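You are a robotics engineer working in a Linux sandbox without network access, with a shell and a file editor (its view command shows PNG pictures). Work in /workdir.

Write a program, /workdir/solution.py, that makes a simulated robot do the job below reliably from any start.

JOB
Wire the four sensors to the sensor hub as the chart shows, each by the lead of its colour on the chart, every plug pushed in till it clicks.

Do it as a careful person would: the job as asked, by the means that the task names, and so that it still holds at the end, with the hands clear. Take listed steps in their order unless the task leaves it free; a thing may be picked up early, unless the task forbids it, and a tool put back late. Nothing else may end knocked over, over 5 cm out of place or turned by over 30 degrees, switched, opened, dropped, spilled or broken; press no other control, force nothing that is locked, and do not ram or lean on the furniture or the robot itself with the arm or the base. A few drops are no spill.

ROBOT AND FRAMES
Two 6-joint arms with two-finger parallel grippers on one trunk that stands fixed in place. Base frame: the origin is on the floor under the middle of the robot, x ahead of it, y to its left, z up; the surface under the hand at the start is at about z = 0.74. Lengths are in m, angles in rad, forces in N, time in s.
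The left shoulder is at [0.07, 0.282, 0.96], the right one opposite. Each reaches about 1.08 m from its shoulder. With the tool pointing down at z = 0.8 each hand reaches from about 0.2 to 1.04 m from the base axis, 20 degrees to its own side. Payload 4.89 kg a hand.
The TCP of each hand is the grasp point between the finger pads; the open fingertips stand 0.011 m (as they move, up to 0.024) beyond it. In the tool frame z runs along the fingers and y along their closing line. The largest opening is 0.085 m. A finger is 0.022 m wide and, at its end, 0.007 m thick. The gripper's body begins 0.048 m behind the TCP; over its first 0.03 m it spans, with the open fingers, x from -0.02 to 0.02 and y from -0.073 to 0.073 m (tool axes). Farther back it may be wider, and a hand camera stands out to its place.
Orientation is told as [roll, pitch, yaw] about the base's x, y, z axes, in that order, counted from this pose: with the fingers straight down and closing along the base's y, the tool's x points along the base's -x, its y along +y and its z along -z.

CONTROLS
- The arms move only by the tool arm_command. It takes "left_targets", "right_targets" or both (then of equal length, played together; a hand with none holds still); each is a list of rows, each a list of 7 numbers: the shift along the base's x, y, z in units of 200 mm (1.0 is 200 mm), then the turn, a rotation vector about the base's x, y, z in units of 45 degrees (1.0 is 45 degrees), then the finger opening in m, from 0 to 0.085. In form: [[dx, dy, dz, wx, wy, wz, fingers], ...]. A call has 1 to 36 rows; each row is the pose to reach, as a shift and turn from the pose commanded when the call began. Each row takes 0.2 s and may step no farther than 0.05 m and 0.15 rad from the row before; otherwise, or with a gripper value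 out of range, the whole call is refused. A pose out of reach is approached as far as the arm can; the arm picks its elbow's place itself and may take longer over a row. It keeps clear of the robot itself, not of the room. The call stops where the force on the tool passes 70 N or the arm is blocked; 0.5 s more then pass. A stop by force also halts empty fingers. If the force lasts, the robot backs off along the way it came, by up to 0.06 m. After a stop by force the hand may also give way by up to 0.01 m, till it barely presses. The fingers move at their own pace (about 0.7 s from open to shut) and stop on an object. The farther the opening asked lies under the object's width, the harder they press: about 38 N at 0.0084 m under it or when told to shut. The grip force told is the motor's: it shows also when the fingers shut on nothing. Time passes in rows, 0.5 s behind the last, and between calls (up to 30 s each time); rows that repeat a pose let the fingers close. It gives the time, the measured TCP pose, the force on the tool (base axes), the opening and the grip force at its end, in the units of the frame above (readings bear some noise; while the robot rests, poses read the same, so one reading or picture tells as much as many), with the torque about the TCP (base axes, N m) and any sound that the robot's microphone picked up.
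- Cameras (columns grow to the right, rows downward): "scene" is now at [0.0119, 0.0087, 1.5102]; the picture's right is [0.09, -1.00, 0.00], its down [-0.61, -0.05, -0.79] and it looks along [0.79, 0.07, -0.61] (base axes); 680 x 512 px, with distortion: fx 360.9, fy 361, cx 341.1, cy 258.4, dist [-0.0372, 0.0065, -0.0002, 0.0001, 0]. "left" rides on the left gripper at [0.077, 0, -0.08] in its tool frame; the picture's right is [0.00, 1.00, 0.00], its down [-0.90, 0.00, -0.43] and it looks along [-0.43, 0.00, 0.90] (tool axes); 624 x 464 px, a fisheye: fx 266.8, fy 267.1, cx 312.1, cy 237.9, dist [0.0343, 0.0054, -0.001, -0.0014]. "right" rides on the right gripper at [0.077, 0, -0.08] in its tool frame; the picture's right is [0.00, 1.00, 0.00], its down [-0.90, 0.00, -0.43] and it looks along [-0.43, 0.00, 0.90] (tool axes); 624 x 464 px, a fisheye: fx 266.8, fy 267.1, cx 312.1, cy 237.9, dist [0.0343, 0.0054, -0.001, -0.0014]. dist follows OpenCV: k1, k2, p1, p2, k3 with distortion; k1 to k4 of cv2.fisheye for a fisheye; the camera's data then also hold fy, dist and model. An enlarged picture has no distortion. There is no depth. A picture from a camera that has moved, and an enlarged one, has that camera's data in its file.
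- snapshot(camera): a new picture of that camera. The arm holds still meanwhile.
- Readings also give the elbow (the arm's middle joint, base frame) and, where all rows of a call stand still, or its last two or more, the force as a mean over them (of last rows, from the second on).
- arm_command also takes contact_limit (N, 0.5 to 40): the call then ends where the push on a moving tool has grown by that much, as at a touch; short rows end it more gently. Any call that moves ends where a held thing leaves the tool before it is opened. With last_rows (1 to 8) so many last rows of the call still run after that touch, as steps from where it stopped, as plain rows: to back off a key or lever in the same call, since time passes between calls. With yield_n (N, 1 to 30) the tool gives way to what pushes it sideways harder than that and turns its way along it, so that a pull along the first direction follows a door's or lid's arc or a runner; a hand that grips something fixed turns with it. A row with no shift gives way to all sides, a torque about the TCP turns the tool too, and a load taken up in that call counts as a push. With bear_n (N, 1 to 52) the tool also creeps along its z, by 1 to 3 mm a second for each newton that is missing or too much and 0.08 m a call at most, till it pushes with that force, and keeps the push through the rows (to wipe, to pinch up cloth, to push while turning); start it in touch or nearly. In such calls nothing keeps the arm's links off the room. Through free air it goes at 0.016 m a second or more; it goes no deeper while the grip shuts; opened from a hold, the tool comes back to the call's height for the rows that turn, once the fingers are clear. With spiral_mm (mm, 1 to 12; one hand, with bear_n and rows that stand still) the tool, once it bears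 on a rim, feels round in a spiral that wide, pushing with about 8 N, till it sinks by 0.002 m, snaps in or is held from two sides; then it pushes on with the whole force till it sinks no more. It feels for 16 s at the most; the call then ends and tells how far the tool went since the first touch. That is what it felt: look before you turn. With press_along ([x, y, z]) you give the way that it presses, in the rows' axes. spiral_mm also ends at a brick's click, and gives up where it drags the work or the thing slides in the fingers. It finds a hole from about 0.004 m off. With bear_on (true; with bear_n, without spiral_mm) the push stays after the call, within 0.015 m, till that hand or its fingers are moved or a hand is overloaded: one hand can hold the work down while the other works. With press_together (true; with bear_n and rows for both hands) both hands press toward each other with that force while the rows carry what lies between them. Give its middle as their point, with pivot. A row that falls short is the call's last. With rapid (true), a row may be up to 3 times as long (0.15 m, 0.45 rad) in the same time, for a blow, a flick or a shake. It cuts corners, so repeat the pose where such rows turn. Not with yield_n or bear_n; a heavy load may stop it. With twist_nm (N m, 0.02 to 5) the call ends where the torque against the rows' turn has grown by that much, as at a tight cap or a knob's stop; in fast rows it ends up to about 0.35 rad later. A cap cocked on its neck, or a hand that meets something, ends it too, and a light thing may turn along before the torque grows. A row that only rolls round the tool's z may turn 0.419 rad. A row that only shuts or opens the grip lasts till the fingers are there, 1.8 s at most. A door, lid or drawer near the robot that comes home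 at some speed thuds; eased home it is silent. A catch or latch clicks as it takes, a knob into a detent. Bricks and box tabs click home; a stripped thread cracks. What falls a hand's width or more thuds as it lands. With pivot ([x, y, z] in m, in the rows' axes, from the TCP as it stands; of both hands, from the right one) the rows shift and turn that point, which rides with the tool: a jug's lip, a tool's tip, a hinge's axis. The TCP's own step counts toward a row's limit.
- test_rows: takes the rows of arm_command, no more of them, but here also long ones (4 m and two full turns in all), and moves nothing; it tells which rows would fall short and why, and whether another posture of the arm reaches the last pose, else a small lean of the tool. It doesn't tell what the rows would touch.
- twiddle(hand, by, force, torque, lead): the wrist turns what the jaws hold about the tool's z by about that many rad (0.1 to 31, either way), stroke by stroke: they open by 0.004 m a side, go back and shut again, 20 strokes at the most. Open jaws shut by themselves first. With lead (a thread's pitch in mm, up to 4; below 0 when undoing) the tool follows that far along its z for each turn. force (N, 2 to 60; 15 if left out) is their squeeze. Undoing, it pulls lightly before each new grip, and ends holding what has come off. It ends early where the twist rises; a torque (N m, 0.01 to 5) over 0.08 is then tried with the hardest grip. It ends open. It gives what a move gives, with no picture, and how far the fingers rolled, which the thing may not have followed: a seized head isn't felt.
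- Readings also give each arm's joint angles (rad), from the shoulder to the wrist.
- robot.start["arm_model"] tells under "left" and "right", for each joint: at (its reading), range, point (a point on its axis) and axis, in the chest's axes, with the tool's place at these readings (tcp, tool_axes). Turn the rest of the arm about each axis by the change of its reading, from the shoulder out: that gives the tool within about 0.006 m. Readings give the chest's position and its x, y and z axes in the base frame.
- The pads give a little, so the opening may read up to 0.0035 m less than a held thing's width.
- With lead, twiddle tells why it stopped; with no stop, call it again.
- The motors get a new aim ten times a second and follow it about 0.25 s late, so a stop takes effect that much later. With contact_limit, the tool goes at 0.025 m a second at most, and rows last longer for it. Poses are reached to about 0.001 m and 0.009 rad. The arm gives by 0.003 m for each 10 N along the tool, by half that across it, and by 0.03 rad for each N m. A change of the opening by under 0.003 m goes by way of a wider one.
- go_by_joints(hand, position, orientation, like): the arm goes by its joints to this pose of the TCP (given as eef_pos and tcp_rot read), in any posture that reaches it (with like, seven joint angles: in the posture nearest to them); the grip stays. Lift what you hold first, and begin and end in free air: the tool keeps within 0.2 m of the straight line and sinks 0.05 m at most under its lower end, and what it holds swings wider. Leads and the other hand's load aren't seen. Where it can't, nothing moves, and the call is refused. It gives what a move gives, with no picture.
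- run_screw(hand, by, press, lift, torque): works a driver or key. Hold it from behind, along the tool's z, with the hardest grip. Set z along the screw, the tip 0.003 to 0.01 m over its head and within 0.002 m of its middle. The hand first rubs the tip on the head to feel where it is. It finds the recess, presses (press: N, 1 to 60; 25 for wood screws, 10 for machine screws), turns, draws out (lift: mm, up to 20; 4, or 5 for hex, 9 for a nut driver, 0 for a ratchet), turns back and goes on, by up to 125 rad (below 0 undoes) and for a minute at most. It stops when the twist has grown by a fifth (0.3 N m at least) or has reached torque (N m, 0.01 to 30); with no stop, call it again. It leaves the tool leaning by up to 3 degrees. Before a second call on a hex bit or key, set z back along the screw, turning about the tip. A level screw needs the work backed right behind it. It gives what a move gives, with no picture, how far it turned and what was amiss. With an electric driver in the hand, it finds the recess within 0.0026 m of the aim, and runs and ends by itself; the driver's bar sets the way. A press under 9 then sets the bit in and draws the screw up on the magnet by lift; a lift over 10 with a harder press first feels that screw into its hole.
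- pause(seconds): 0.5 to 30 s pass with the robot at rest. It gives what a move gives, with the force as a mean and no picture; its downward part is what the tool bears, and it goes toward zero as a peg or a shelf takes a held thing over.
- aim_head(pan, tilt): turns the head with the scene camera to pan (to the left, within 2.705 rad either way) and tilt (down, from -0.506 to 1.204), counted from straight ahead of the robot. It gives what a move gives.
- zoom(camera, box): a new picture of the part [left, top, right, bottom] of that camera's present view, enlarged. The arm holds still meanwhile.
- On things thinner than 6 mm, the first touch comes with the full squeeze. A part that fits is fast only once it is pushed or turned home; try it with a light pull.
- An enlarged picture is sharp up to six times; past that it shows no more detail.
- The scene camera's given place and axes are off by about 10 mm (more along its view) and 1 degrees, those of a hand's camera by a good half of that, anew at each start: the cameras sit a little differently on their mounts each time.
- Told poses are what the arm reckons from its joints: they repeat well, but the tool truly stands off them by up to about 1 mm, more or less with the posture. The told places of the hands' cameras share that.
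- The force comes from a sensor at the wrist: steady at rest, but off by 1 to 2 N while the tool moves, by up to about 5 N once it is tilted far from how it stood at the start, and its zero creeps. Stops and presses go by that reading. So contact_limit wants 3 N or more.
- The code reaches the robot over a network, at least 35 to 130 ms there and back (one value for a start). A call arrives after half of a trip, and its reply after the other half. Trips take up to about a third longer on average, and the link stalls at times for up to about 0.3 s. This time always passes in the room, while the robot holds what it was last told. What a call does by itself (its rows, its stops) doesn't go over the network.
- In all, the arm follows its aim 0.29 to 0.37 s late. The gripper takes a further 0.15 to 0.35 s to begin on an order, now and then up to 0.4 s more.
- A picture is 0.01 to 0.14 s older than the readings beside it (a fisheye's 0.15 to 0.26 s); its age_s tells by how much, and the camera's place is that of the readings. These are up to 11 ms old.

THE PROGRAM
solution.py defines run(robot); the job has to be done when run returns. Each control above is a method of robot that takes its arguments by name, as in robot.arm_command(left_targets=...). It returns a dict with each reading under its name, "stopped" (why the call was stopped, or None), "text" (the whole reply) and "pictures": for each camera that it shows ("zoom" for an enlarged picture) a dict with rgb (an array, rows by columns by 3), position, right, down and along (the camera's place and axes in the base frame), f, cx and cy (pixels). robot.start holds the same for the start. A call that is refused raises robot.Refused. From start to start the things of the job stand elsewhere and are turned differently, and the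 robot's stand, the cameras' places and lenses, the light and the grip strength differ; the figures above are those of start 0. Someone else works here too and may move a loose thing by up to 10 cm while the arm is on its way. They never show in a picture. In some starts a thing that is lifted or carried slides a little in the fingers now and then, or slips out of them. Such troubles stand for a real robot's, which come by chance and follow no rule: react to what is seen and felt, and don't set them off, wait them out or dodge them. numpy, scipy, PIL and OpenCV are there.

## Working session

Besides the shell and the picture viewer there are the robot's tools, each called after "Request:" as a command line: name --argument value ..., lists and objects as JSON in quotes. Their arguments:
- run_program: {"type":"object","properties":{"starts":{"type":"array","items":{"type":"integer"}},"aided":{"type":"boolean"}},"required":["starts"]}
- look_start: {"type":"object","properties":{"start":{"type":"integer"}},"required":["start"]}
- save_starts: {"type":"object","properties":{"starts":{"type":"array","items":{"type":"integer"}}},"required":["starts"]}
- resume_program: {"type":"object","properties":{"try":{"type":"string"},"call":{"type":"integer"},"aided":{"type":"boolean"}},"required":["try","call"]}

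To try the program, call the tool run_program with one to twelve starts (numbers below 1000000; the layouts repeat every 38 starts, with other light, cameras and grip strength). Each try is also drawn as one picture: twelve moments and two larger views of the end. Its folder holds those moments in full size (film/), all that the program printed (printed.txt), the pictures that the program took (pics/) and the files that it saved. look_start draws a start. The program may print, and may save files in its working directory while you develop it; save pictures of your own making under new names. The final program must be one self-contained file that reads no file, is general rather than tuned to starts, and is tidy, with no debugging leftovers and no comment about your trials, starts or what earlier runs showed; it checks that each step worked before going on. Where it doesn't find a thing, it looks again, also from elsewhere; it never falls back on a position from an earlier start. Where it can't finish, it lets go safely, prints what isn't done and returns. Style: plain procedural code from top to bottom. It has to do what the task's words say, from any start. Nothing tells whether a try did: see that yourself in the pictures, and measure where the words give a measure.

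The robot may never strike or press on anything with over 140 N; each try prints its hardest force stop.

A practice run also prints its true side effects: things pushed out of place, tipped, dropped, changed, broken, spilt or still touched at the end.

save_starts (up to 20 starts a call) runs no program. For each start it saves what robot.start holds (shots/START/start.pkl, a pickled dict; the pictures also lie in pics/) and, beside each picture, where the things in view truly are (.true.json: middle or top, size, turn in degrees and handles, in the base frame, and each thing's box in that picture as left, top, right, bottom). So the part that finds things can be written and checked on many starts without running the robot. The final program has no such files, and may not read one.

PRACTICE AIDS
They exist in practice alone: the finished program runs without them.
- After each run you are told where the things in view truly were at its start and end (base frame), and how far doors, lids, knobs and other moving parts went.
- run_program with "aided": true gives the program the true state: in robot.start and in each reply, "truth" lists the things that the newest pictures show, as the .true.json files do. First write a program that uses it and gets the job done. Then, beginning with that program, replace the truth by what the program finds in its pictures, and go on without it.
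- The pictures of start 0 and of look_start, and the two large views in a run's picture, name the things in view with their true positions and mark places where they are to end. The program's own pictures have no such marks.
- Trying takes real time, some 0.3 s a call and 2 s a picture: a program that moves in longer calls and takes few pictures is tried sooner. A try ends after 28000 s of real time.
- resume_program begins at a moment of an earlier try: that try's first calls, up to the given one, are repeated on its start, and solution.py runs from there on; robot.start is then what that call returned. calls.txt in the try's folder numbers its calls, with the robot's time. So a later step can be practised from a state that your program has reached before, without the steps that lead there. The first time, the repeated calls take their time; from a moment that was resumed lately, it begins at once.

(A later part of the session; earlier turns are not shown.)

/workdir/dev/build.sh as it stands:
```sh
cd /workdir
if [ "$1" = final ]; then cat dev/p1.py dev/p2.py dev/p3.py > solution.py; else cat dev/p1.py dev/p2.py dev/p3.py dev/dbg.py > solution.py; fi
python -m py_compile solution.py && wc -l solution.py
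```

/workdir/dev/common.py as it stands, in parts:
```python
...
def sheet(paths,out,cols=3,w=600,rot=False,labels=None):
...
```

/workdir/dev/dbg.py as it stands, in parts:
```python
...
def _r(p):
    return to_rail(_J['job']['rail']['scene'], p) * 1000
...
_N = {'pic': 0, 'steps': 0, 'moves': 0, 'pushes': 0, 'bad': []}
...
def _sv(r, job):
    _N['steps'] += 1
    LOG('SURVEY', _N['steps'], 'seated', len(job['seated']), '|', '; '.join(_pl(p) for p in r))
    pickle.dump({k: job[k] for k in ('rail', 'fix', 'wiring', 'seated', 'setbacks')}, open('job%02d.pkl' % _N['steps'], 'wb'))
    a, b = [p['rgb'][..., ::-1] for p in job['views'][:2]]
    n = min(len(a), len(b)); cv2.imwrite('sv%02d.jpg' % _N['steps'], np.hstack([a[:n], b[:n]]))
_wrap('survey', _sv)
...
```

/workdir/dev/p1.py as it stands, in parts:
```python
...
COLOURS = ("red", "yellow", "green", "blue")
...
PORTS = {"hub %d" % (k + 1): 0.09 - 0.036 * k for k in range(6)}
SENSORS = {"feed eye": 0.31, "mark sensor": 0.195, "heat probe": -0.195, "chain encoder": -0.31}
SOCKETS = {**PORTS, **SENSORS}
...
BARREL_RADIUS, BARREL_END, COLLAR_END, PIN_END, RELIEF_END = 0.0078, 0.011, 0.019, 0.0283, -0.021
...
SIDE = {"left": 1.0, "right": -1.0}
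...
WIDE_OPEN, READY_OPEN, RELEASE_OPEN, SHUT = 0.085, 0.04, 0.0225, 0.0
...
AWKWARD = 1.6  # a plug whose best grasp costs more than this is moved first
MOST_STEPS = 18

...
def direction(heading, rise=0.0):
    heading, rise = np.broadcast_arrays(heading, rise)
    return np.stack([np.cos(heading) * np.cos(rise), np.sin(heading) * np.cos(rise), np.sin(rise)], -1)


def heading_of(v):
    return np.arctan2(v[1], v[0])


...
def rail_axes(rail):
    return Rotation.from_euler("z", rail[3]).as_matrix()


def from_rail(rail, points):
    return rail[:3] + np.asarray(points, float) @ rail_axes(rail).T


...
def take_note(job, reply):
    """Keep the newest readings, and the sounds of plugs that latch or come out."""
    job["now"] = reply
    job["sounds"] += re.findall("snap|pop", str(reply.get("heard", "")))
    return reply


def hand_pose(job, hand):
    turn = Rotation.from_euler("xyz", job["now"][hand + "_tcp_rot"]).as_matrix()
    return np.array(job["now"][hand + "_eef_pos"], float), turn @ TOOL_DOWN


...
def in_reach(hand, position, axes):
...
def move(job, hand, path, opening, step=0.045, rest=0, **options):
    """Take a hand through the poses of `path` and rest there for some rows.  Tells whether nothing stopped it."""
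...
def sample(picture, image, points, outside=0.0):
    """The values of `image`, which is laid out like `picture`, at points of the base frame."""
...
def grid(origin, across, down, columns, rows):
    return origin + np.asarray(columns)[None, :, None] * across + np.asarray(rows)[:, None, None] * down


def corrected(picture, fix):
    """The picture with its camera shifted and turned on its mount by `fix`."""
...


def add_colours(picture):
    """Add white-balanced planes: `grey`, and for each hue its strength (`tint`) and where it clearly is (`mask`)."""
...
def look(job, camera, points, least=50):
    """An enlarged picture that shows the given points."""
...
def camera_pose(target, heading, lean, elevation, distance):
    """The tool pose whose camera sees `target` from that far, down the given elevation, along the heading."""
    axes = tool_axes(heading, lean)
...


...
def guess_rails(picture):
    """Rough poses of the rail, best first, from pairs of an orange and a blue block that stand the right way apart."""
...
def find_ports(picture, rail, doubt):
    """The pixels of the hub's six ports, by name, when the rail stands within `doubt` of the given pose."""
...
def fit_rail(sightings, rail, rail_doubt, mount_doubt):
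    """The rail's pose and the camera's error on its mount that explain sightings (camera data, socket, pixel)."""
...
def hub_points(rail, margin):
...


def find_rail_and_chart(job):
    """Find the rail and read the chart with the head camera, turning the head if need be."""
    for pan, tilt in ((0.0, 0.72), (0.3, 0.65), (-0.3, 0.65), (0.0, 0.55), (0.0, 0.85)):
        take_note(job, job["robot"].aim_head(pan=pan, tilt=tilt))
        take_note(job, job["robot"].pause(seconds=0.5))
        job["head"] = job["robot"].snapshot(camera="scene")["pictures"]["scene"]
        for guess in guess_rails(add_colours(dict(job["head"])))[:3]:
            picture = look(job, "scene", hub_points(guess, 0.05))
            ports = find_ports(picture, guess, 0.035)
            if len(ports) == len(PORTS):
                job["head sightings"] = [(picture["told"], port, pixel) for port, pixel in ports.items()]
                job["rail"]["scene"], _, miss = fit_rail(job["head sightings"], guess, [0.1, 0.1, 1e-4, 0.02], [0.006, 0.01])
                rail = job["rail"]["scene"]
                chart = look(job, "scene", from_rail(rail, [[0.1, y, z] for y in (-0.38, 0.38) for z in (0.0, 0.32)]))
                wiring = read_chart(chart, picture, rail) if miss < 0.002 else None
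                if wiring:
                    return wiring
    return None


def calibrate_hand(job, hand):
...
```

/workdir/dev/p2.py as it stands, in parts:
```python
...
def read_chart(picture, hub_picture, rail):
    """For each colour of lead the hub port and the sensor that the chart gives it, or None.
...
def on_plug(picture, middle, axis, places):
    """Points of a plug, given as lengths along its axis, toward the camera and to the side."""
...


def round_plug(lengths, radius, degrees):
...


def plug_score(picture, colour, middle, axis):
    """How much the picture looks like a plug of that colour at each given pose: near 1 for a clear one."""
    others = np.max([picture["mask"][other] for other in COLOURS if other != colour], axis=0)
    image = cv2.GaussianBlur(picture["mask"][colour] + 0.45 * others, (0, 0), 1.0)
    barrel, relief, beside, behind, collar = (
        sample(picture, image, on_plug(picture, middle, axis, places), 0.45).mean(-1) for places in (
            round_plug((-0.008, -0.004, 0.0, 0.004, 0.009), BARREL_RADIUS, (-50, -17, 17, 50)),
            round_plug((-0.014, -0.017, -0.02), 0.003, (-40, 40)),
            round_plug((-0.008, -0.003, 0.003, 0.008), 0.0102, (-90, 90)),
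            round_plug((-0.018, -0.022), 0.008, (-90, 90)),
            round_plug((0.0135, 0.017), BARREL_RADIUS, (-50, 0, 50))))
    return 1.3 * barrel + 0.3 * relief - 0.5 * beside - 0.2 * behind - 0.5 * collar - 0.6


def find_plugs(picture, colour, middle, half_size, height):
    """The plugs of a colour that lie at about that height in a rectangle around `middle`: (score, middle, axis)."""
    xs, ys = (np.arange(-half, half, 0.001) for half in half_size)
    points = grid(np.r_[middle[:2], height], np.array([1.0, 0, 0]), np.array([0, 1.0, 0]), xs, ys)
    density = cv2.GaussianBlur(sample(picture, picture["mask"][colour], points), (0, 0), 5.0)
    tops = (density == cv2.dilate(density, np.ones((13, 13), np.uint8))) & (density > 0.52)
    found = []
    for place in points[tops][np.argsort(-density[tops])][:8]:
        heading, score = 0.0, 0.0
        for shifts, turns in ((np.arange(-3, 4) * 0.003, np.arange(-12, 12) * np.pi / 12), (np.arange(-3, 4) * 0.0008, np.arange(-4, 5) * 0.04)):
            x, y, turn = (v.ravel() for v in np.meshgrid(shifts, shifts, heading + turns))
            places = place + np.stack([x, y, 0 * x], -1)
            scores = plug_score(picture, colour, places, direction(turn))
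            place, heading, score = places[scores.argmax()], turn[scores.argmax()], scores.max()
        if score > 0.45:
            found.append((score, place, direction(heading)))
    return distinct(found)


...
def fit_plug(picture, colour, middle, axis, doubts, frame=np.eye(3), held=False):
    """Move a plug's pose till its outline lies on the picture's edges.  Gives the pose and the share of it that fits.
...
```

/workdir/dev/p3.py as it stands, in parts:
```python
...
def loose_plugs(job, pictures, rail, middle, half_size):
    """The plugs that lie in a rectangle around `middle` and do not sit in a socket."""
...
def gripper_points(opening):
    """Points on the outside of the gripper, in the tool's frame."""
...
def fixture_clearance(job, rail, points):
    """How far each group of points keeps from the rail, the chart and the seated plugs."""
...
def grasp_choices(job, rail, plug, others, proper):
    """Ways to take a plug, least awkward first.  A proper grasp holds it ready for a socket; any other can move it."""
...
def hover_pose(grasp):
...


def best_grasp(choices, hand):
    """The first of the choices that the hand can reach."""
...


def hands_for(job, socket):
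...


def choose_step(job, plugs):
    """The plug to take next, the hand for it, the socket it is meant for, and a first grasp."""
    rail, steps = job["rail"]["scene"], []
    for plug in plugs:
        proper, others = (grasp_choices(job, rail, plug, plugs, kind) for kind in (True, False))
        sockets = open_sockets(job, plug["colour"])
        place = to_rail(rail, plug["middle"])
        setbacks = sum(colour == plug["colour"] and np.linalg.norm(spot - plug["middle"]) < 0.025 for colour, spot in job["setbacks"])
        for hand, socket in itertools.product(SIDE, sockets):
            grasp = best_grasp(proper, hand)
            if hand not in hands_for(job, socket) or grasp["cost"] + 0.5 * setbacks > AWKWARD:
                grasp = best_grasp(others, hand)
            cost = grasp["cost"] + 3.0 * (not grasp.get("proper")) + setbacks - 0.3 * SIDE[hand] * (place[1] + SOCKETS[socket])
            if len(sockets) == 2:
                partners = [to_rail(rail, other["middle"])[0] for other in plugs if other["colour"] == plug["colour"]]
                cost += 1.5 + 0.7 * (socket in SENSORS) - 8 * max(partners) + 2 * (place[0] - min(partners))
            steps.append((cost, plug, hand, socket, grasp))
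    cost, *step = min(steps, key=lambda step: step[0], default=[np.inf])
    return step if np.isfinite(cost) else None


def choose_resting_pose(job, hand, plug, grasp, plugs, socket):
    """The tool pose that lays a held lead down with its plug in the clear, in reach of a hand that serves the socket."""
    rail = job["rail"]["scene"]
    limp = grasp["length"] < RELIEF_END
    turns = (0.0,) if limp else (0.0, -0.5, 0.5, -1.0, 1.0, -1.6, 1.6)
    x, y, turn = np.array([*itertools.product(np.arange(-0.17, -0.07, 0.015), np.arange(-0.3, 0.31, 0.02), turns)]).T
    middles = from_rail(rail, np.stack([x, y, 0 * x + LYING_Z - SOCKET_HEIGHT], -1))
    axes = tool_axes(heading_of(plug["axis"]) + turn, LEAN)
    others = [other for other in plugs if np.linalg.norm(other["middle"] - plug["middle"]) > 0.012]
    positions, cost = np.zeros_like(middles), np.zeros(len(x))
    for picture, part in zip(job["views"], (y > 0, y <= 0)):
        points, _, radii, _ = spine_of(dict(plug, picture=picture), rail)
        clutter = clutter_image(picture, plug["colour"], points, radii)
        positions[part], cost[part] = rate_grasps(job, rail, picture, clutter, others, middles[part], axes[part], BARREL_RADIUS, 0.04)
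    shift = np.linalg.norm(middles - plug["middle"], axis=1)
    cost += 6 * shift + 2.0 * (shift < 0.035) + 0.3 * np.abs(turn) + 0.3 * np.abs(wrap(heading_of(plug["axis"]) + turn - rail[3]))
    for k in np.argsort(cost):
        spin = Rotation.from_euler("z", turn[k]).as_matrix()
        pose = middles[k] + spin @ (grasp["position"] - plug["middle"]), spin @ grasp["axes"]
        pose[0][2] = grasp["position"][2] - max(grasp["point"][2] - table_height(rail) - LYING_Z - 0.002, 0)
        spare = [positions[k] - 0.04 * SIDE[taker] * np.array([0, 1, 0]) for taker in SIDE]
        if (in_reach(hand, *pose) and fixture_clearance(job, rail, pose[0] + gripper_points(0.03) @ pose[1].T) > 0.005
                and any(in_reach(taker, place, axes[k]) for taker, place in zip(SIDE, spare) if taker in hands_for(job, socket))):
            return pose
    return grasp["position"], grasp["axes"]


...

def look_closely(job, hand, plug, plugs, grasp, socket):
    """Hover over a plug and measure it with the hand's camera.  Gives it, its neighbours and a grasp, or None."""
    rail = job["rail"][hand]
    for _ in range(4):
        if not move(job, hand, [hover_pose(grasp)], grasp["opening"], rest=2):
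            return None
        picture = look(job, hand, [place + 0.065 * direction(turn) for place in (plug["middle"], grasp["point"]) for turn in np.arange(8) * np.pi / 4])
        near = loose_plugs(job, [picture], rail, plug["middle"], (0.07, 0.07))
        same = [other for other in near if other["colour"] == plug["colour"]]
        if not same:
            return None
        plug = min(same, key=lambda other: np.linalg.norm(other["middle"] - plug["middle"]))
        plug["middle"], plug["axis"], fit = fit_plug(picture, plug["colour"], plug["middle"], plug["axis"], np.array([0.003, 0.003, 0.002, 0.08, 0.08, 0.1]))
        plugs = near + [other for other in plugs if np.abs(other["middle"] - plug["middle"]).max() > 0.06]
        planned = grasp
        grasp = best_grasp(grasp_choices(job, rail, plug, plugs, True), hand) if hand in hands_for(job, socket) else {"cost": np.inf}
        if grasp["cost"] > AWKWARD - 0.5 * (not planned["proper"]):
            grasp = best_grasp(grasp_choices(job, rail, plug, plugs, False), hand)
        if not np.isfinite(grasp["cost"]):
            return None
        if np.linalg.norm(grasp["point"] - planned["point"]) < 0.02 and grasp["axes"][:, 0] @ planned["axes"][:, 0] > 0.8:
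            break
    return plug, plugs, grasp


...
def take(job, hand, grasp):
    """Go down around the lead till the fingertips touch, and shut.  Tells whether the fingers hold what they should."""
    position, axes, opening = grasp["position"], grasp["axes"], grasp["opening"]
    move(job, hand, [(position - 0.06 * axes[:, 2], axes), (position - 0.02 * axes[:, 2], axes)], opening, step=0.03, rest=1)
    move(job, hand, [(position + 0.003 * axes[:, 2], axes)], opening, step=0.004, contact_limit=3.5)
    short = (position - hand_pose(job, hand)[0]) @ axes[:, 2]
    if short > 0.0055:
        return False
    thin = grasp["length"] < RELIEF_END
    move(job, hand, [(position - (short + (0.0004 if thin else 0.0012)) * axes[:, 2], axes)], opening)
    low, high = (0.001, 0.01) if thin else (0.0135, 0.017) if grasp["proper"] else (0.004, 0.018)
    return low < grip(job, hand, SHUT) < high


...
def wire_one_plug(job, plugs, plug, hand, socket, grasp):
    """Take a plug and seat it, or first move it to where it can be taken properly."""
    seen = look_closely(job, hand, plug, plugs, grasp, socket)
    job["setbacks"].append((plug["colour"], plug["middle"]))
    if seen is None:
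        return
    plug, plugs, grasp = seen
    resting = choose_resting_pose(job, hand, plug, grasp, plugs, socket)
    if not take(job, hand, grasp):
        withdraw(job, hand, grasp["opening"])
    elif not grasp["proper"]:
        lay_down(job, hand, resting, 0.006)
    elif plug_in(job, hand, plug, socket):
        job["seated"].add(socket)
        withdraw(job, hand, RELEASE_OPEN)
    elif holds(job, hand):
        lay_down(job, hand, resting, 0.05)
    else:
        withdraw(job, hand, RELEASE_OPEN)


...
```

```bash
cd /workdir; head -c 9000 runs/009_start24/log.txt | cut -c1-330; ls runs/009_start0/pics | head -12; python - <<'E'
import sys; sys.path.insert(0,'dev')
from common import *
sheet(sorted(glob.glob('runs/009_start24/sv*.jpg'))[:10],'v/a.png',2,900)
sheet([sorted(glob.glob('runs/009_start%d/pics/*zoom.png'%k))[j] for k in (0,1,33) for j in (0,1)],'v/b.png',3,500)
E
```

```text
   6.9 chart {'yellow': ('hub 3', 'feed eye'), 'green': ('hub 5', 'mark sensor'), 'red': ('hub 2', 'heat probe'), 'blue': ('hub 6', 'chain encoder')}
  28.3 cal left True [ 865.2 -100.   793.9    1.6] [-1.3 -1.2  8.8  4.4  0.  -2.5]
  47.4 cal right True [ 867.  -100.8  792.4   -0.9] [ 4.2 -1.9  7.3 -4.1 -4.8  7.3]
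  47.4 SURVEY 1 seated 0 | red [-61. -92. -46.] h73 r0; red [-100.  -62.  -46.] h73 r0; yellow [-204. -178.  -46.] h97 r0; yellow [-129. -187.  -46.] h88 r0; green [-192.  -49.  -46.] h-60 r0; green [-159.  -13.  -46.] h-60 r0; blue [-104.   98.  -46.] h-90 r0; blue [-58. 114. -46.] h-92 r0
  47.4  choose ('blue [-104.   98.  -46.] h-90 r0', 'right', 'hub 6', 'PROPER c0.00 t0 w28 lean11 roll0 h-90')
  53.1    fit q0.91 [0.  0.5 0.6]
  53.1  close ('blue [-105.   98.  -46.] h-91 r-0', 'PROPER c0.00 t0 w28 lean11 roll0 h-91')
  59.5  take True short 1.7 tcp [-104.7  101.   -27.4] F [-1.   0.3  1.2] op 15.2
  65.2    fit q0.89 [0.9 0.  0.6]
  65.2   held [ 0.3 -0.  19.1] lean 11.2 -> [-0.7  0.  18.7] lean 10.7
  65.2   truth centre [-2.2  0.4 18.6] tilt 91 est [-4.4 -0.  19.4]
  65.2   ring [0. 0. 0.]
  69.4    heard snap
  69.4   push True {'search': False} tcp [-22.2 -90.3  17.9] F [-12.3  -1.4   3.1] op 15.2
  69.4  plug_in True tcp [-22.2 -90.3  17.9] F [-12.3  -1.4   3.1] op 15.2
  76.3 SURVEY 2 seated 1 | red [-100.  -63.  -46.] h70 r0; red [-61. -92. -46.] h73 r0; yellow [-204. -178.  -46.] h97 r0; yellow [-129. -187.  -46.] h88 r0; green [-156.  -13.  -46.] h-58 r0; green [-199.  -39.  -46.] h148 r0; blue [-38.  77. -46.] h15 r0
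  76.3  choose ('blue [-38.  77. -46.] h15 r0', 'right', 'chain encoder', 'PROPER c0.00 t0 w28 lean11 roll0 h15')
  82.1    fit q0.91 [-0.1  0.4  0.2]
  82.1  close ('blue [-38.  77. -47.] h15 r1', 'PROPER c0.00 t0 w28 lean12 roll0 h15')
  88.5  take True short 2.0 tcp [-42.1  75.2 -27.1] F [-0.1 -0.6  0.5] op 15.6
  94.7    fit q0.86 [-0.9 -0.2  0.1]
  94.7   held [-0.4  0.  20. ] lean 11.3 -> [ 0.5 -0.2 19.8] lean 8.7
  94.7   truth centre [-1.4  1.2 19. ] tilt 92 est [-3.1 -0.3 20.3]
  94.7   ring [-0.  -0.3 -0.1]
  99.0    heard snap
  99.0   push True {'search': False} tcp [ -20.5 -310.6   19. ] F [-11.7  -0.4   3.1] op 15.2
  99.0  plug_in True tcp [ -20.5 -310.6   19. ] F [-11.7  -0.4   3.1] op 15.2
 105.9 SURVEY 3 seated 2 | red [-100.  -63.  -46.] h70 r0; red [-61. -91. -46.] h68 r0; yellow [-129. -186.  -46.] h88 r0; yellow [-204. -178.  -46.] h99 r0; green [-191.  -49.  -46.] h-60 r0; green [-157.  -13.  -46.] h-58 r0
 105.9  choose ('red [-100.  -63.  -46.] h70 r0', 'right', 'hub 2', 'PROPER c0.00 t0 w28 lean11 roll0 h70')
 110.7    fit q0.89 [ 0.2 -0.9  0.1]
 110.7  close ('red [-100.  -62.  -47.] h72 r-1', 'PROPER c0.42 t0 w28 lean11 roll0 h83')
 117.2  take True short 1.9 tcp [-100.4  -65.9  -27.3] F [-0.7  0.2 -0.1] op 15.2
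 122.6    fit q0.95 [ 2.  -0.1  1.4]
 122.6   held [ 0.1 -0.  19.8] lean 11.7 -> [-2.1 -0.1 18.8] lean 11.4
 122.6   truth centre [-3.7  0.7 19.2] tilt 91 est [-5.8 -0.1 19.5]
 122.6   ring [ 0.   0.1 -0.1]
 126.6    heard snap
 126.6   push True {'search': False} tcp [-23.8  53.4  17.6] F [-20.   -3.    3.9] op 15.2
 126.6  plug_in True tcp [-23.8  53.4  17.6] F [-20.   -3.    3.9] op 15.2
 134.0 SURVEY 4 seated 3 | red [-23. -14. -46.] h73 r0; yellow [-188. -205.  -46.] h80 r0; green [-191.  -49.  -46.] h-60 r0; green [-157.  -13.  -46.] h-58 r0
 134.0  choose ('green [-191.  -49.  -46.] h-60 r0', 'right', 'hub 5', 'PROPER c0.00 t0 w28 lean11 roll0 h-60')
 138.5    fit q0.92 [ 0.4 -0.4 -0.6]
 138.5  close ('green [-189.  -52.  -47.] h-61 r0', 'PROPER c0.00 t0 w28 lean12 roll0 h-61')
 145.1  take True short 1.6 tcp [-190.6  -48.1  -27.4] F [ 0.2 -0.2  1.5] op 16.0
 150.1    fit q0.84 [-0.1  0.1  0.3]
 150.1   held [ 0.6 -0.  20.3] lean 11.5 -> [ 0.6  0.1 20. ] lean 10.0
 150.1   truth centre [-0.4  0.2 19.2] tilt 90 est [-3.1  0.1 20.6]
 150.1   ring [ 0.   0.2 -0.3]
 154.3    heard snap
 154.3   push True {'search': False} tcp [-20.2 -54.4  19.1] F [-16.   -2.2   3.8] op 16.0
 154.3  plug_in True tcp [-20.2 -54.4  19.1] F [-16.   -2.2   3.8] op 16.0
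 161.5 SURVEY 5 seated 4 | red [-23. -13. -46.] h73 r0; yellow [-188. -205.  -46.] h80 r0; green [-67. -15. -46.] h167 r0
 161.5  choose ('green [-67. -15. -46.] h167 r0', 'right', 'mark sensor', 'move c1.31 t-6 w28 lean-0 roll6 h-13')
 166.4    fit q0.88 [ 1.  -0.2 -1.6]
 166.4  close ('green [-61. -17. -48.] h-14 r-0', 'move c0.12 t-12 w28 lean-0 roll0 h-14')
 172.8  take True short 2.1 tcp [-72.6 -14.5 -28.7] F [-1.1 -0.4  0.8] op 15.6
 179.1  laid at [-106.7   22.8  -30.8]
 182.8 SURVEY 6 seated 4 | red [-27.   1. -46.] h53 r0; yellow [-153. -169.  -46.] h99 r0; yellow [-188. -206.  -46.] h81 r0
 182.8  choose ('yellow [-153. -169.  -46.] h99 r0', 'right', 'hub 3', 'PROPER c0.41 t0 w22 lean11 roll4 h99')
 187.9    fit q0.75 [ 0.5 -1.8  0.4]
 187.9  close ('yellow [-153. -170.  -46.] h99 r1', 'move c1.44 t12 w28 lean-0 roll0 h99')
 194.7  take True short 5.3 tcp [-154.4 -157.7  -25. ] F [-0.4  0.2  0.8] op 15.2
 201.7  laid at [-116.  -132.1  -30.2]
 204.8 SURVEY 7 seated 4 | red [-27.   0. -46.] h53 r0; yellow [-122. -146.  -46.] h85 r0; yellow [-191. -200.  -46.] h73 r0
 204.8  choose ('red [-27.   0. -46.] h53 r0', 'right', 'heat probe', 'move c2.14 t-93 w14 lean-0 roll0 h36')
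 209.5  close None
 212.8 SURVEY 8 seated 4 | red [-27.   1. -46.] h53 r0; yellow [-122. -146.  -46.] h85 r0; yellow [-191. -200.  -46.] h73 r0
 212.8  choose ('yellow [-122. -146.  -46.] h85 r0', 'right', 'hub 3', 'move c0.12 t12 w28 lean-0 roll0 h85')
 217.4    fit q0.67 [0.3 0.8 1.6]
 219.2    fit q0.66 [ 0.1 -0.9  0.6]
 219.2  close ('yellow [-122. -146.  -46.] h84 r0', 'move c0.45 t-45 w14 lean-0 roll0 h84')
 225.5  take True short 4.5 tcp [-125.4 -191.5  -26.3] F [-0.8  0.2  0.8] op 3.5
 231.7  laid at [-159.  -204.8  -30.8]
 235.2 SURVEY 9 seated 4 | red [-27.   1. -46.] h53 r0; yellow [-160. -153.  -46.] h99 r0; yellow [-203. -186.  -46.] h92 r0
 235.2  choose ('yellow [-160. -153.  -46.] h99 r0', 'right', 'hub 3', 'PROPER c0.00 t0 w28 lean11 roll0 h99')
 240.2    fit q0.88 [-0.1 -0.3  0.5]
 240.2  close ('yellow [-159. -153.  -46.] h97 r1', 'PROPER c0.27 t0 w28 lean12 roll0 h97')
 246.6  take True short 2.3 tcp [-158.3 -158.4  -26.9] F [-0.7  0.1  0.3] op 15.2
 252.4    fit q0.94 [ 0.7 -0.2  0.7]
 252.4   held [-0.8  0.  20. ] lean 11.1 -> [-1.7 -0.2 19.5] lean 9.9
 252.4   truth centre [-2.4  0.5 19.1] tilt 89 est [-5.3 -0.1 20.1]
 252.4   ring [-0.  -0.   0.3]
 256.5    heard snap
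 256.5   push True {'search': False} tcp [-22.4  17.8  18.9] F [-17.8  -2.1   5.5] op 15.2
 256.5  plug_in True tcp [-22.4  17.8  18.9] F [-17.8  -2.1   5.5] op 15.2
 263.9 SURVEY 10 seated 5 | red [-28.  -2. -46.] h50 r0
 263.9  choose ('red [-28.  -2. -46.] h50 r0', 'right', 'heat probe', 'move c1.01 t-93 w14 lean-0 roll0 h32')
 268.2  close None
 271.5 SURVEY 11 seated 5 | red [-29.  -2. -46.] h52 r0
 271.5  choose ('red [-29.  -2. -46.] h52 r0', 'right', 'heat probe', 'move c0.93 t-93 w14 lean-0 roll0 h32')
 275.8  close None
 279.4 SURVEY 12 seated 5 | red [-28.  -2. -46.] h50 r0
 279.4  choose ('red [-28.  -2. -46.] h50 r0', 'right', 'heat probe', 'move c0.94 t-93 w14 lean-0 roll0 h32')
 283.6  close None
 287.1 SURVEY 13 seated 5 | red [-28.  -2. -46.] h50 r0
 287.1  choose ('red [-28.  -2. -46.] h50 r0', 'right', 'heat probe', 'move c0.98 t-93 w14 lean-0 roll0 h32')
 291.2  close None
 294.6 SURVEY 14 seated 5 | red [-29.  -2. -46.] h52 r0
 294.6  choose ('red [-29.  -2. -46.] h52 r0', 'right', 'heat probe', 'move c0.93 t-93 w14 lean-0 roll0 h32')
 299.0  close None
 302.2 SURVEY 15 seated 5 | red [-28.  -1. -46.] h52 r0
 302.2  choose ('red [-28.  -1. -46.] h52 r0', 'right', 'heat probe', 'move c1.02 t-93 w14 lean-0 roll0 h32')
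 306.6  close None
 309.8 SURVEY 16 seated 5 | red [-28.  -1. -46.] h52 r0
 309.8  choose ('red [-28.  -1. -46.] h52 r0', 'right', 'heat probe', 'move c1.02 t-93 w14 lean-0 roll0 h32')
 314.1  close None
 317.4 SURVEY 17 seated 5 | red [-28.  -2. -46.] h50 r0
 317.4  choose ('red [-28.  -2. -46.] h50 r0', 'right', 'heat probe', 'move c0.94 t-93 w14 lean-0 roll0 h32')
 321.6  close None
 324.9 SURVEY 18 seated 5 | red [-28.  -2. -46.] h50 r0
 324.9  choose ('red [-28.  -2. -46.] h50 r0', 'right', 'heat probe', 'move c0.94 t-93 w14 lean-0 roll0 h32')
 329.0  close None
000_left.json
000_left.png
000_right.json
000_right.png
000_scene.json
000_scene.png
006_scene.json
006_scene.png
007_zoom.json
007_zoom.png
008_zoom.json
008_zoom.png
```

View /workdir/v/a.png

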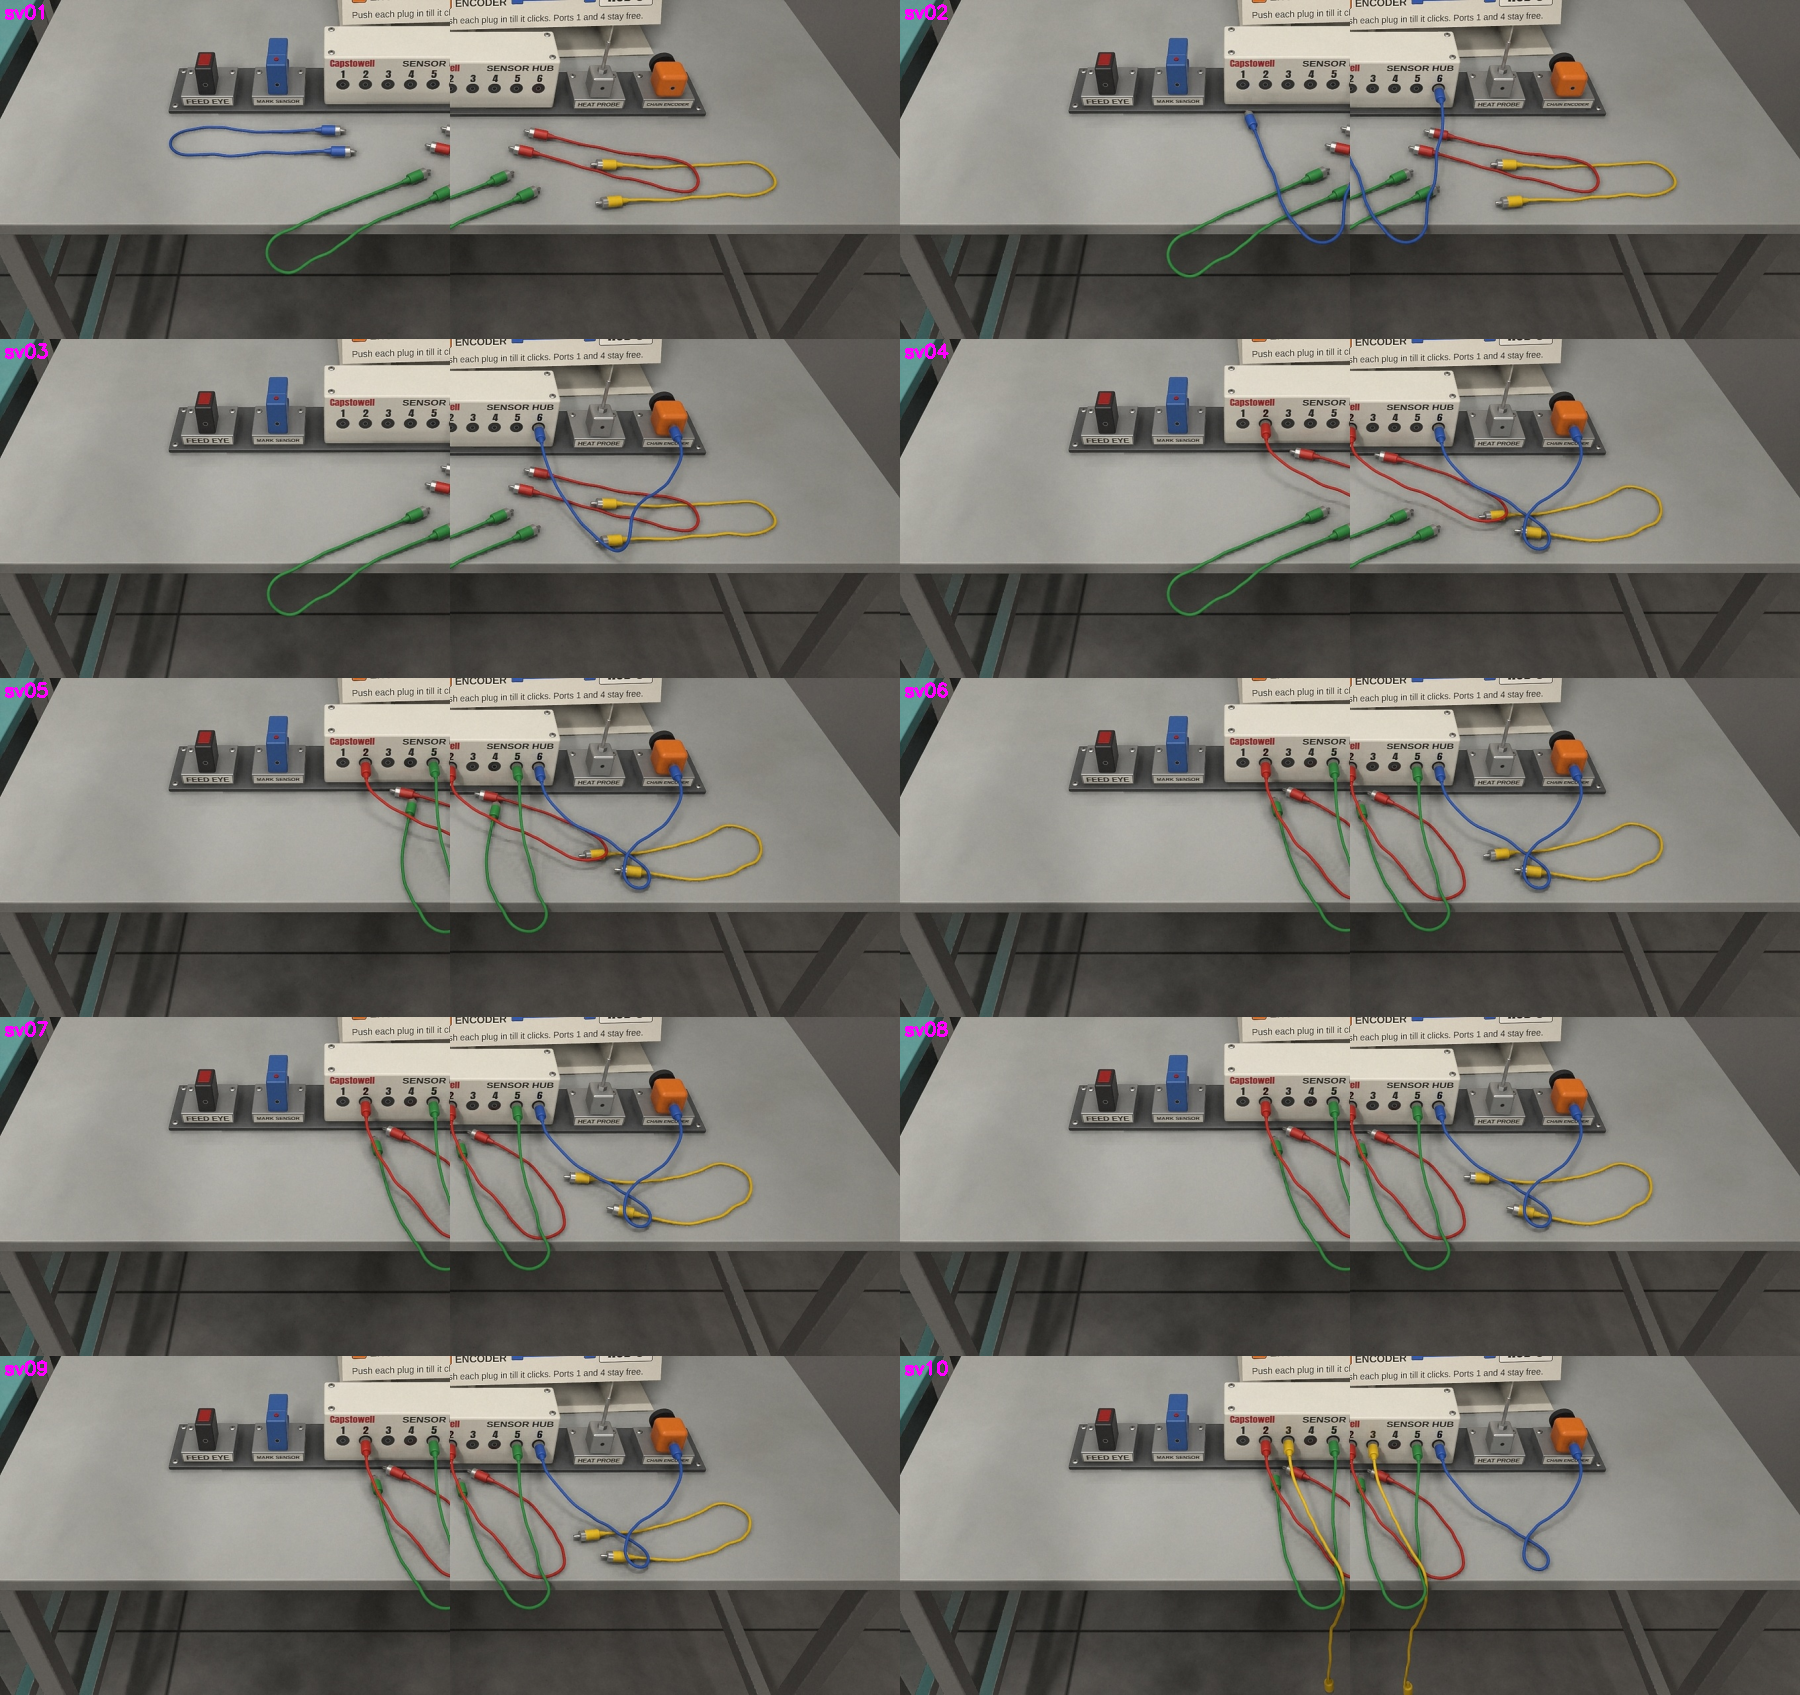

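View /workdir/v/b.png

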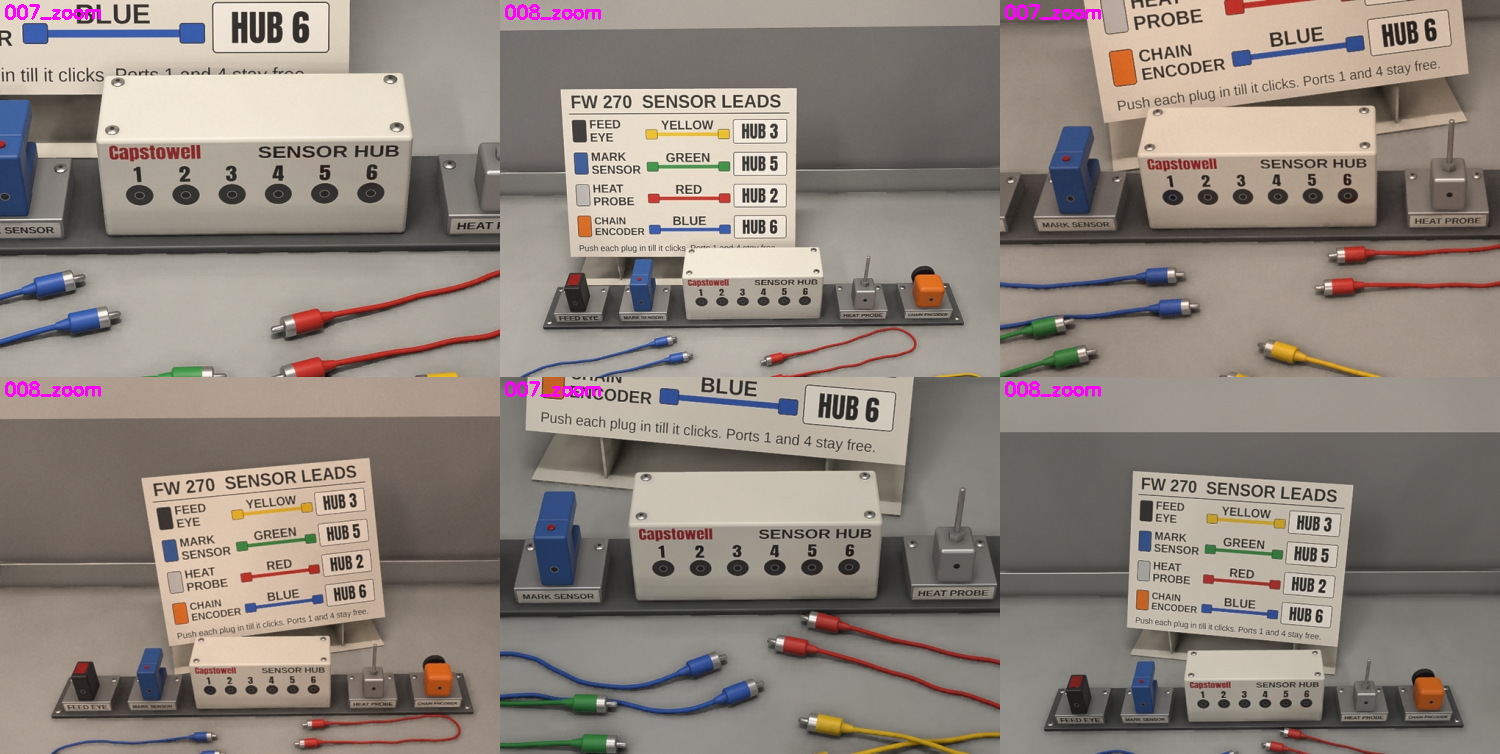

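```bash
cd /workdir && cat > dev/ed.py <<'E'
def rep(f,a,b,n=1):
    s=open('/workdir/dev/%s.py'%f).read()
    assert s.count(a)>=1,('missing',a[:60])
    assert n==0 or s.count(a)==n,('count',s.count(a),a[:60])
    open('/workdir/dev/%s.py'%f,'w').write(s.replace(a,b))
def fn(f,name,new):
    "replace top-level function"
    import re
    s=open('/workdir/dev/%s.py'%f).read()
    i=s.index('\ndef %s('%name)+1
    m=re.search(r'\n\n\n(?=\S)',s[i:])
    j=i+m.start() if m else len(s.rstrip('\n'))
    new=new.strip('\n')
    s=s[:i]+new+s[j:] if new else s[:i]+s[j+3:]
    open('/workdir/dev/%s.py'%f,'w').write(s)
E
python - <<'E'
import sys; sys.path.insert(0,'/workdir/dev')
from ed import *
fn('p1','find_rail_and_chart','''
def find_rail_and_chart(job):
    """Find the rail and read the chart with the head camera, turning the head if need be.  Gives the wiring or None."""
    for pan, tilt in ((0.0, 0.72), (0.3, 0.65), (-0.3, 0.65), (0.0, 0.55), (0.0, 0.85)):
        take_note(job, job["robot"].aim_head(pan=pan, tilt=tilt))
        take_note(job, job["robot"].pause(seconds=0.5))
        job["head"] = job["robot"].snapshot(camera="scene")["pictures"]["scene"]
        for guess in guess_rails(add_colours(dict(job["head"])))[:3]:
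            hub = look(job, "scene", hub_points(guess, 0.05))
            job["head sightings"] = [(hub["told"], port, pixel) for port, pixel in find_ports(hub, guess, 0.035).items()]
            if len(job["head sightings"]) < len(PORTS):
                continue
            rail, fix, miss = fit_rail(job["head sightings"], guess, [0.1, 0.1, 1e-4, 0.02], [0.006, 0.01])
            chart = look(job, "scene", from_rail(rail, [[0.1, y, z] for y in (-0.38, 0.38) for z in (0.0, 0.32)]))
            wiring = read_chart(chart, corrected(hub, fix), rail) if miss < 0.002 else None
            if wiring:
                job["rail"]["scene"] = rail
                return wiring
    return None
''')
fn('p2','plug_score','''
def plug_score(picture, colour, middle, axis):
    """How much the picture looks like a plug of that colour at each given pose: near 1 for a clear one.

    Where a lead of another colour shows, it may hide the plug, so that counts neither way."""
    def shares(places):
        return np.moveaxis(sample(picture, image, on_plug(picture, middle, axis, places)).mean(-2), -1, 0)

    others = np.max([picture["mask"][other] for other in COLOURS if other != colour], axis=0)
    image = cv2.GaussianBlur(np.dstack([picture["mask"][colour], cv2.dilate(others, None)]), (0, 0), 0.8)
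    own, hidden = shares(round_plug((-0.008, -0.004, 0.0, 0.004, 0.009), BARREL_RADIUS, (-55, -18, 18, 55)))
    tail, tail_hidden = shares(round_plug((-0.015, -0.019, -0.023, -0.027), 0.001, (-90, 90)))
    score = 1.3 * np.minimum(own + 0.7 * hidden, np.minimum(2 * own, 1)) + 0.4 * np.minimum(tail + 0.6 * tail_hidden, 1) - 0.7
    for weight, places in ((0.5, round_plug((-0.008, -0.003, 0.003, 0.008), 0.0102, (-90, 90))),
                           (0.2, round_plug((-0.018, -0.022), 0.008, (-90, 90))),
                           (0.4, round_plug((0.0135, 0.017), BARREL_RADIUS, (-50, 0, 50))),
                           (0.2, round_plug((0.024, 0.028), 0.001, (0,)))):
        score -= weight * shares(places)[0]
    return score
''')
rep('p2','& (density > 0.52)','& (density > 0.42)')
rep('p2','[np.argsort(-density[tops])][:8]','[np.argsort(-density[tops])][:10]')
rep('p2','if score > 0.45:','if score > 0.5:')
fn('p3','look_closely','''
def look_from_above(job, hand, point, radius):
    """Bring the hand's camera over a point of the table.  Gives its picture, or None where it cannot get there."""
    rail = job["rail"][hand]
    now = heading_of(-hand_pose(job, hand)[1][:, 0])
    for elevation, turn in itertools.product((1.5, 1.3, 1.1), (0.0, -0.8, 0.8, -1.6, 1.6, 2.4)):
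        position, axes = camera_pose(point, now + SIDE[hand] * turn, 1.55 - elevation, elevation, 0.25)
        if in_reach(hand, position, axes) and fixture_clearance(job, rail, position + gripper_points(WIDE_OPEN) @ axes.T) > 0.012:
            if move(job, hand, [(position, axes)], WIDE_OPEN, rest=2):
                return look(job, hand, point + radius * direction(np.arange(8) * np.pi / 4))
    return None


def look_closely(job, hand, plug, plugs, socket):
    """Measure a plug with the hand's camera.  Gives it, all loose plugs and the best grasp for it, or None."""
    rail = job["rail"][hand]
    for _ in range(3):
        picture, expected = look_from_above(job, hand, plug["middle"], 0.13), plug["middle"]
        near = loose_plugs(job, [picture], rail, expected, (0.12, 0.12)) if picture else []
        same = [other for other in near if other["colour"] == plug["colour"]]
        if not same:
            return None
        plug = min(same, key=lambda other: np.linalg.norm(other["middle"] - expected))
        if np.linalg.norm(plug["middle"] - expected) < 0.04:
            break
    plug["middle"], plug["axis"], _ = fit_plug(picture, plug["colour"], plug["middle"], plug["axis"], np.array([0.003, 0.003, 0.0015, 0.06, 0.06, 0.1]))
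    plugs = near + [other for other in plugs if np.abs(other["middle"] - expected).max() > 0.11]
    grasp = best_grasp(grasp_choices(job, rail, plug, plugs, True), hand)
    if hand not in hands_for(job, socket) or grasp["cost"] > AWKWARD:
        grasp = best_grasp(grasp_choices(job, rail, plug, plugs, False), hand)
    return (plug, plugs, grasp) if np.isfinite(grasp["cost"]) else None
''')
rep('p3','seen = look_closely(job, hand, plug, plugs, grasp, socket)','seen = look_closely(job, hand, plug, plugs, socket)')
rep('p3','''    move(job, hand, [(position - 0.06 * axes[:, 2], axes), (position - 0.02 * axes[:, 2], axes)], opening, step=0.03, rest=1)
''','''    if not move(job, hand, [hover_pose(grasp), (position - 0.02 * axes[:, 2], axes)], opening, step=0.025, rest=1):
        return False
''')
rep('p3','cost += 1.5 + 0.7 * (socket in SENSORS)','cost += 2.5 + 3.5 * (socket in PORTS)')
rep('p3','''    cost += 6 * shift +''','''    for seated in job["seated"]:
        cost += np.clip(1.5 - np.abs(y - SOCKETS[seated]) / 0.05, 0, 1) * np.clip((x + 0.17) / 0.04, 0, 1.5)
    cost += 6 * shift +''')
rep('p1','MOST_STEPS = 18','MOST_STEPS = 16')
rep('dbg','''    n = min(len(a), len(b)); cv2.imwrite('sv%02d.jpg' % _N['steps'], np.hstack([a[:n], b[:n]]))''','''    rail = job['rail']['scene']
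    G = grid(from_rail(rail, [0, 0, -0.05]), -rail_axes(rail)[:, 1], -rail_axes(rail)[:, 0], np.arange(-0.5, 0.5, 0.001), np.arange(-0.09, 0.33, 0.001))
    a, b = [sample(p, p['rgb'], G)[..., ::-1] for p in job['views'][:2]]
    im = np.ascontiguousarray(np.hstack([a[:, :500], b[:, 500:]]))
    for p in r:
        q, e = [tuple(int(v) for v in (500 - _r(x)[1], 90 - _r(x)[0])) for x in (p['middle'], p['middle'] + 0.04 * p['axis'])]
        cv2.line(im, q, e, (255, 255, 255), 1)
    cv2.imwrite('sv%02d.jpg' % _N['steps'], im)''')
E
sh dev/build.sh; python dev/t4.py 2>&1 | grep -v "left\|right" | sed 's/array//g' | head -12 | cut -c1-150
cat > dev/sv.py <<'E'
import sys; sys.path.insert(0,'/workdir/dev')
from common import *
# usage: sv.py run start[:a-b] ...
fs=[];lab=[]
for a in sys.argv[2:]:
    k,_,r=a.partition(':'); f=sorted(glob.glob('/workdir/runs/%03d_start%s/sv*.jpg'%(int(sys.argv[1]),k)))
    idx=range(len(f))
    if r: idx=[i-1 for p in r.split(',') for i in range(int(p.split('-')[0]),int(p.split('-')[-1])+1) if i<=len(f)]
    fs+=[f[i] for i in idx]; lab+=['%s:%d'%(k,i+1) for i in idx]
sheet(fs,'/workdir/v/a.png',3,620,labels=lab)
E
cat > dev/lg.sh <<'E'
# usage: lg.sh run start : compact log
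grep -v "fit q\|ring\|heard snap\|cal \|chart\|plug_in True\|truth\|held\|push True" /workdir/runs/$(printf %03d $1)_start$2/log.txt | sed "s/ -4[4-8]\.\]/]/g; s/\. / /g; s/  */ /g; s/'//g; s/ r-\?0\b//g; s/tcp.*op/op/" | cut -c1-${3:-170}
E
```

```text
1129 solution.py
0
   red [(0.95, ([ 1.1,  0.4, -0.8, -1.7])), (0.93, ([ 0.9,  0.6, -0.8, -1.7]))]
   yellow [(0.97, ([  1.7,   0.5,  -0.8, -19.4])), (0.95, ([ 0.5,  1.3, -0.8,  0.9]))]
   green [(0.88, ([ 0.9,  2.7, -0.8,  3.3])), (0.83, ([ 0.9,  1.9, -0.8, -0.7]))]
   blue [(0.92, ([ 0.9,  2.9, -0.8, -0.7])), (0.91, ([ 0.7,  1.7, -0.8,  3.3]))]
  t 0.8813550472259521
4
   red [(0.93, ([ 0.7, -2. , -1.3, -1.6])), (0.92, ([ 0.8, -2.3, -1.3, -1.3]))]
   yellow [(0.97, ([ 0.4, -1.6, -1.3,  1.9])), (0.96, ([ 0.5, -1.6, -1.3, -0.7])), (0.51, ([  17.9, -175.4,   -1.3,   16.6]))]
   green [(0.88, ([ 1.3, -1.6, -1.3,  0.7])), (0.85, ([ 1.1, -0.3, -1.3,  0.9]))]
   blue [(0.93, ([ 0.5, -1.7, -1.3, -0.3])), (0.92, ([ 1.4, -0.7, -1.3,  2. ]))]
  t 0.7879574298858643
```

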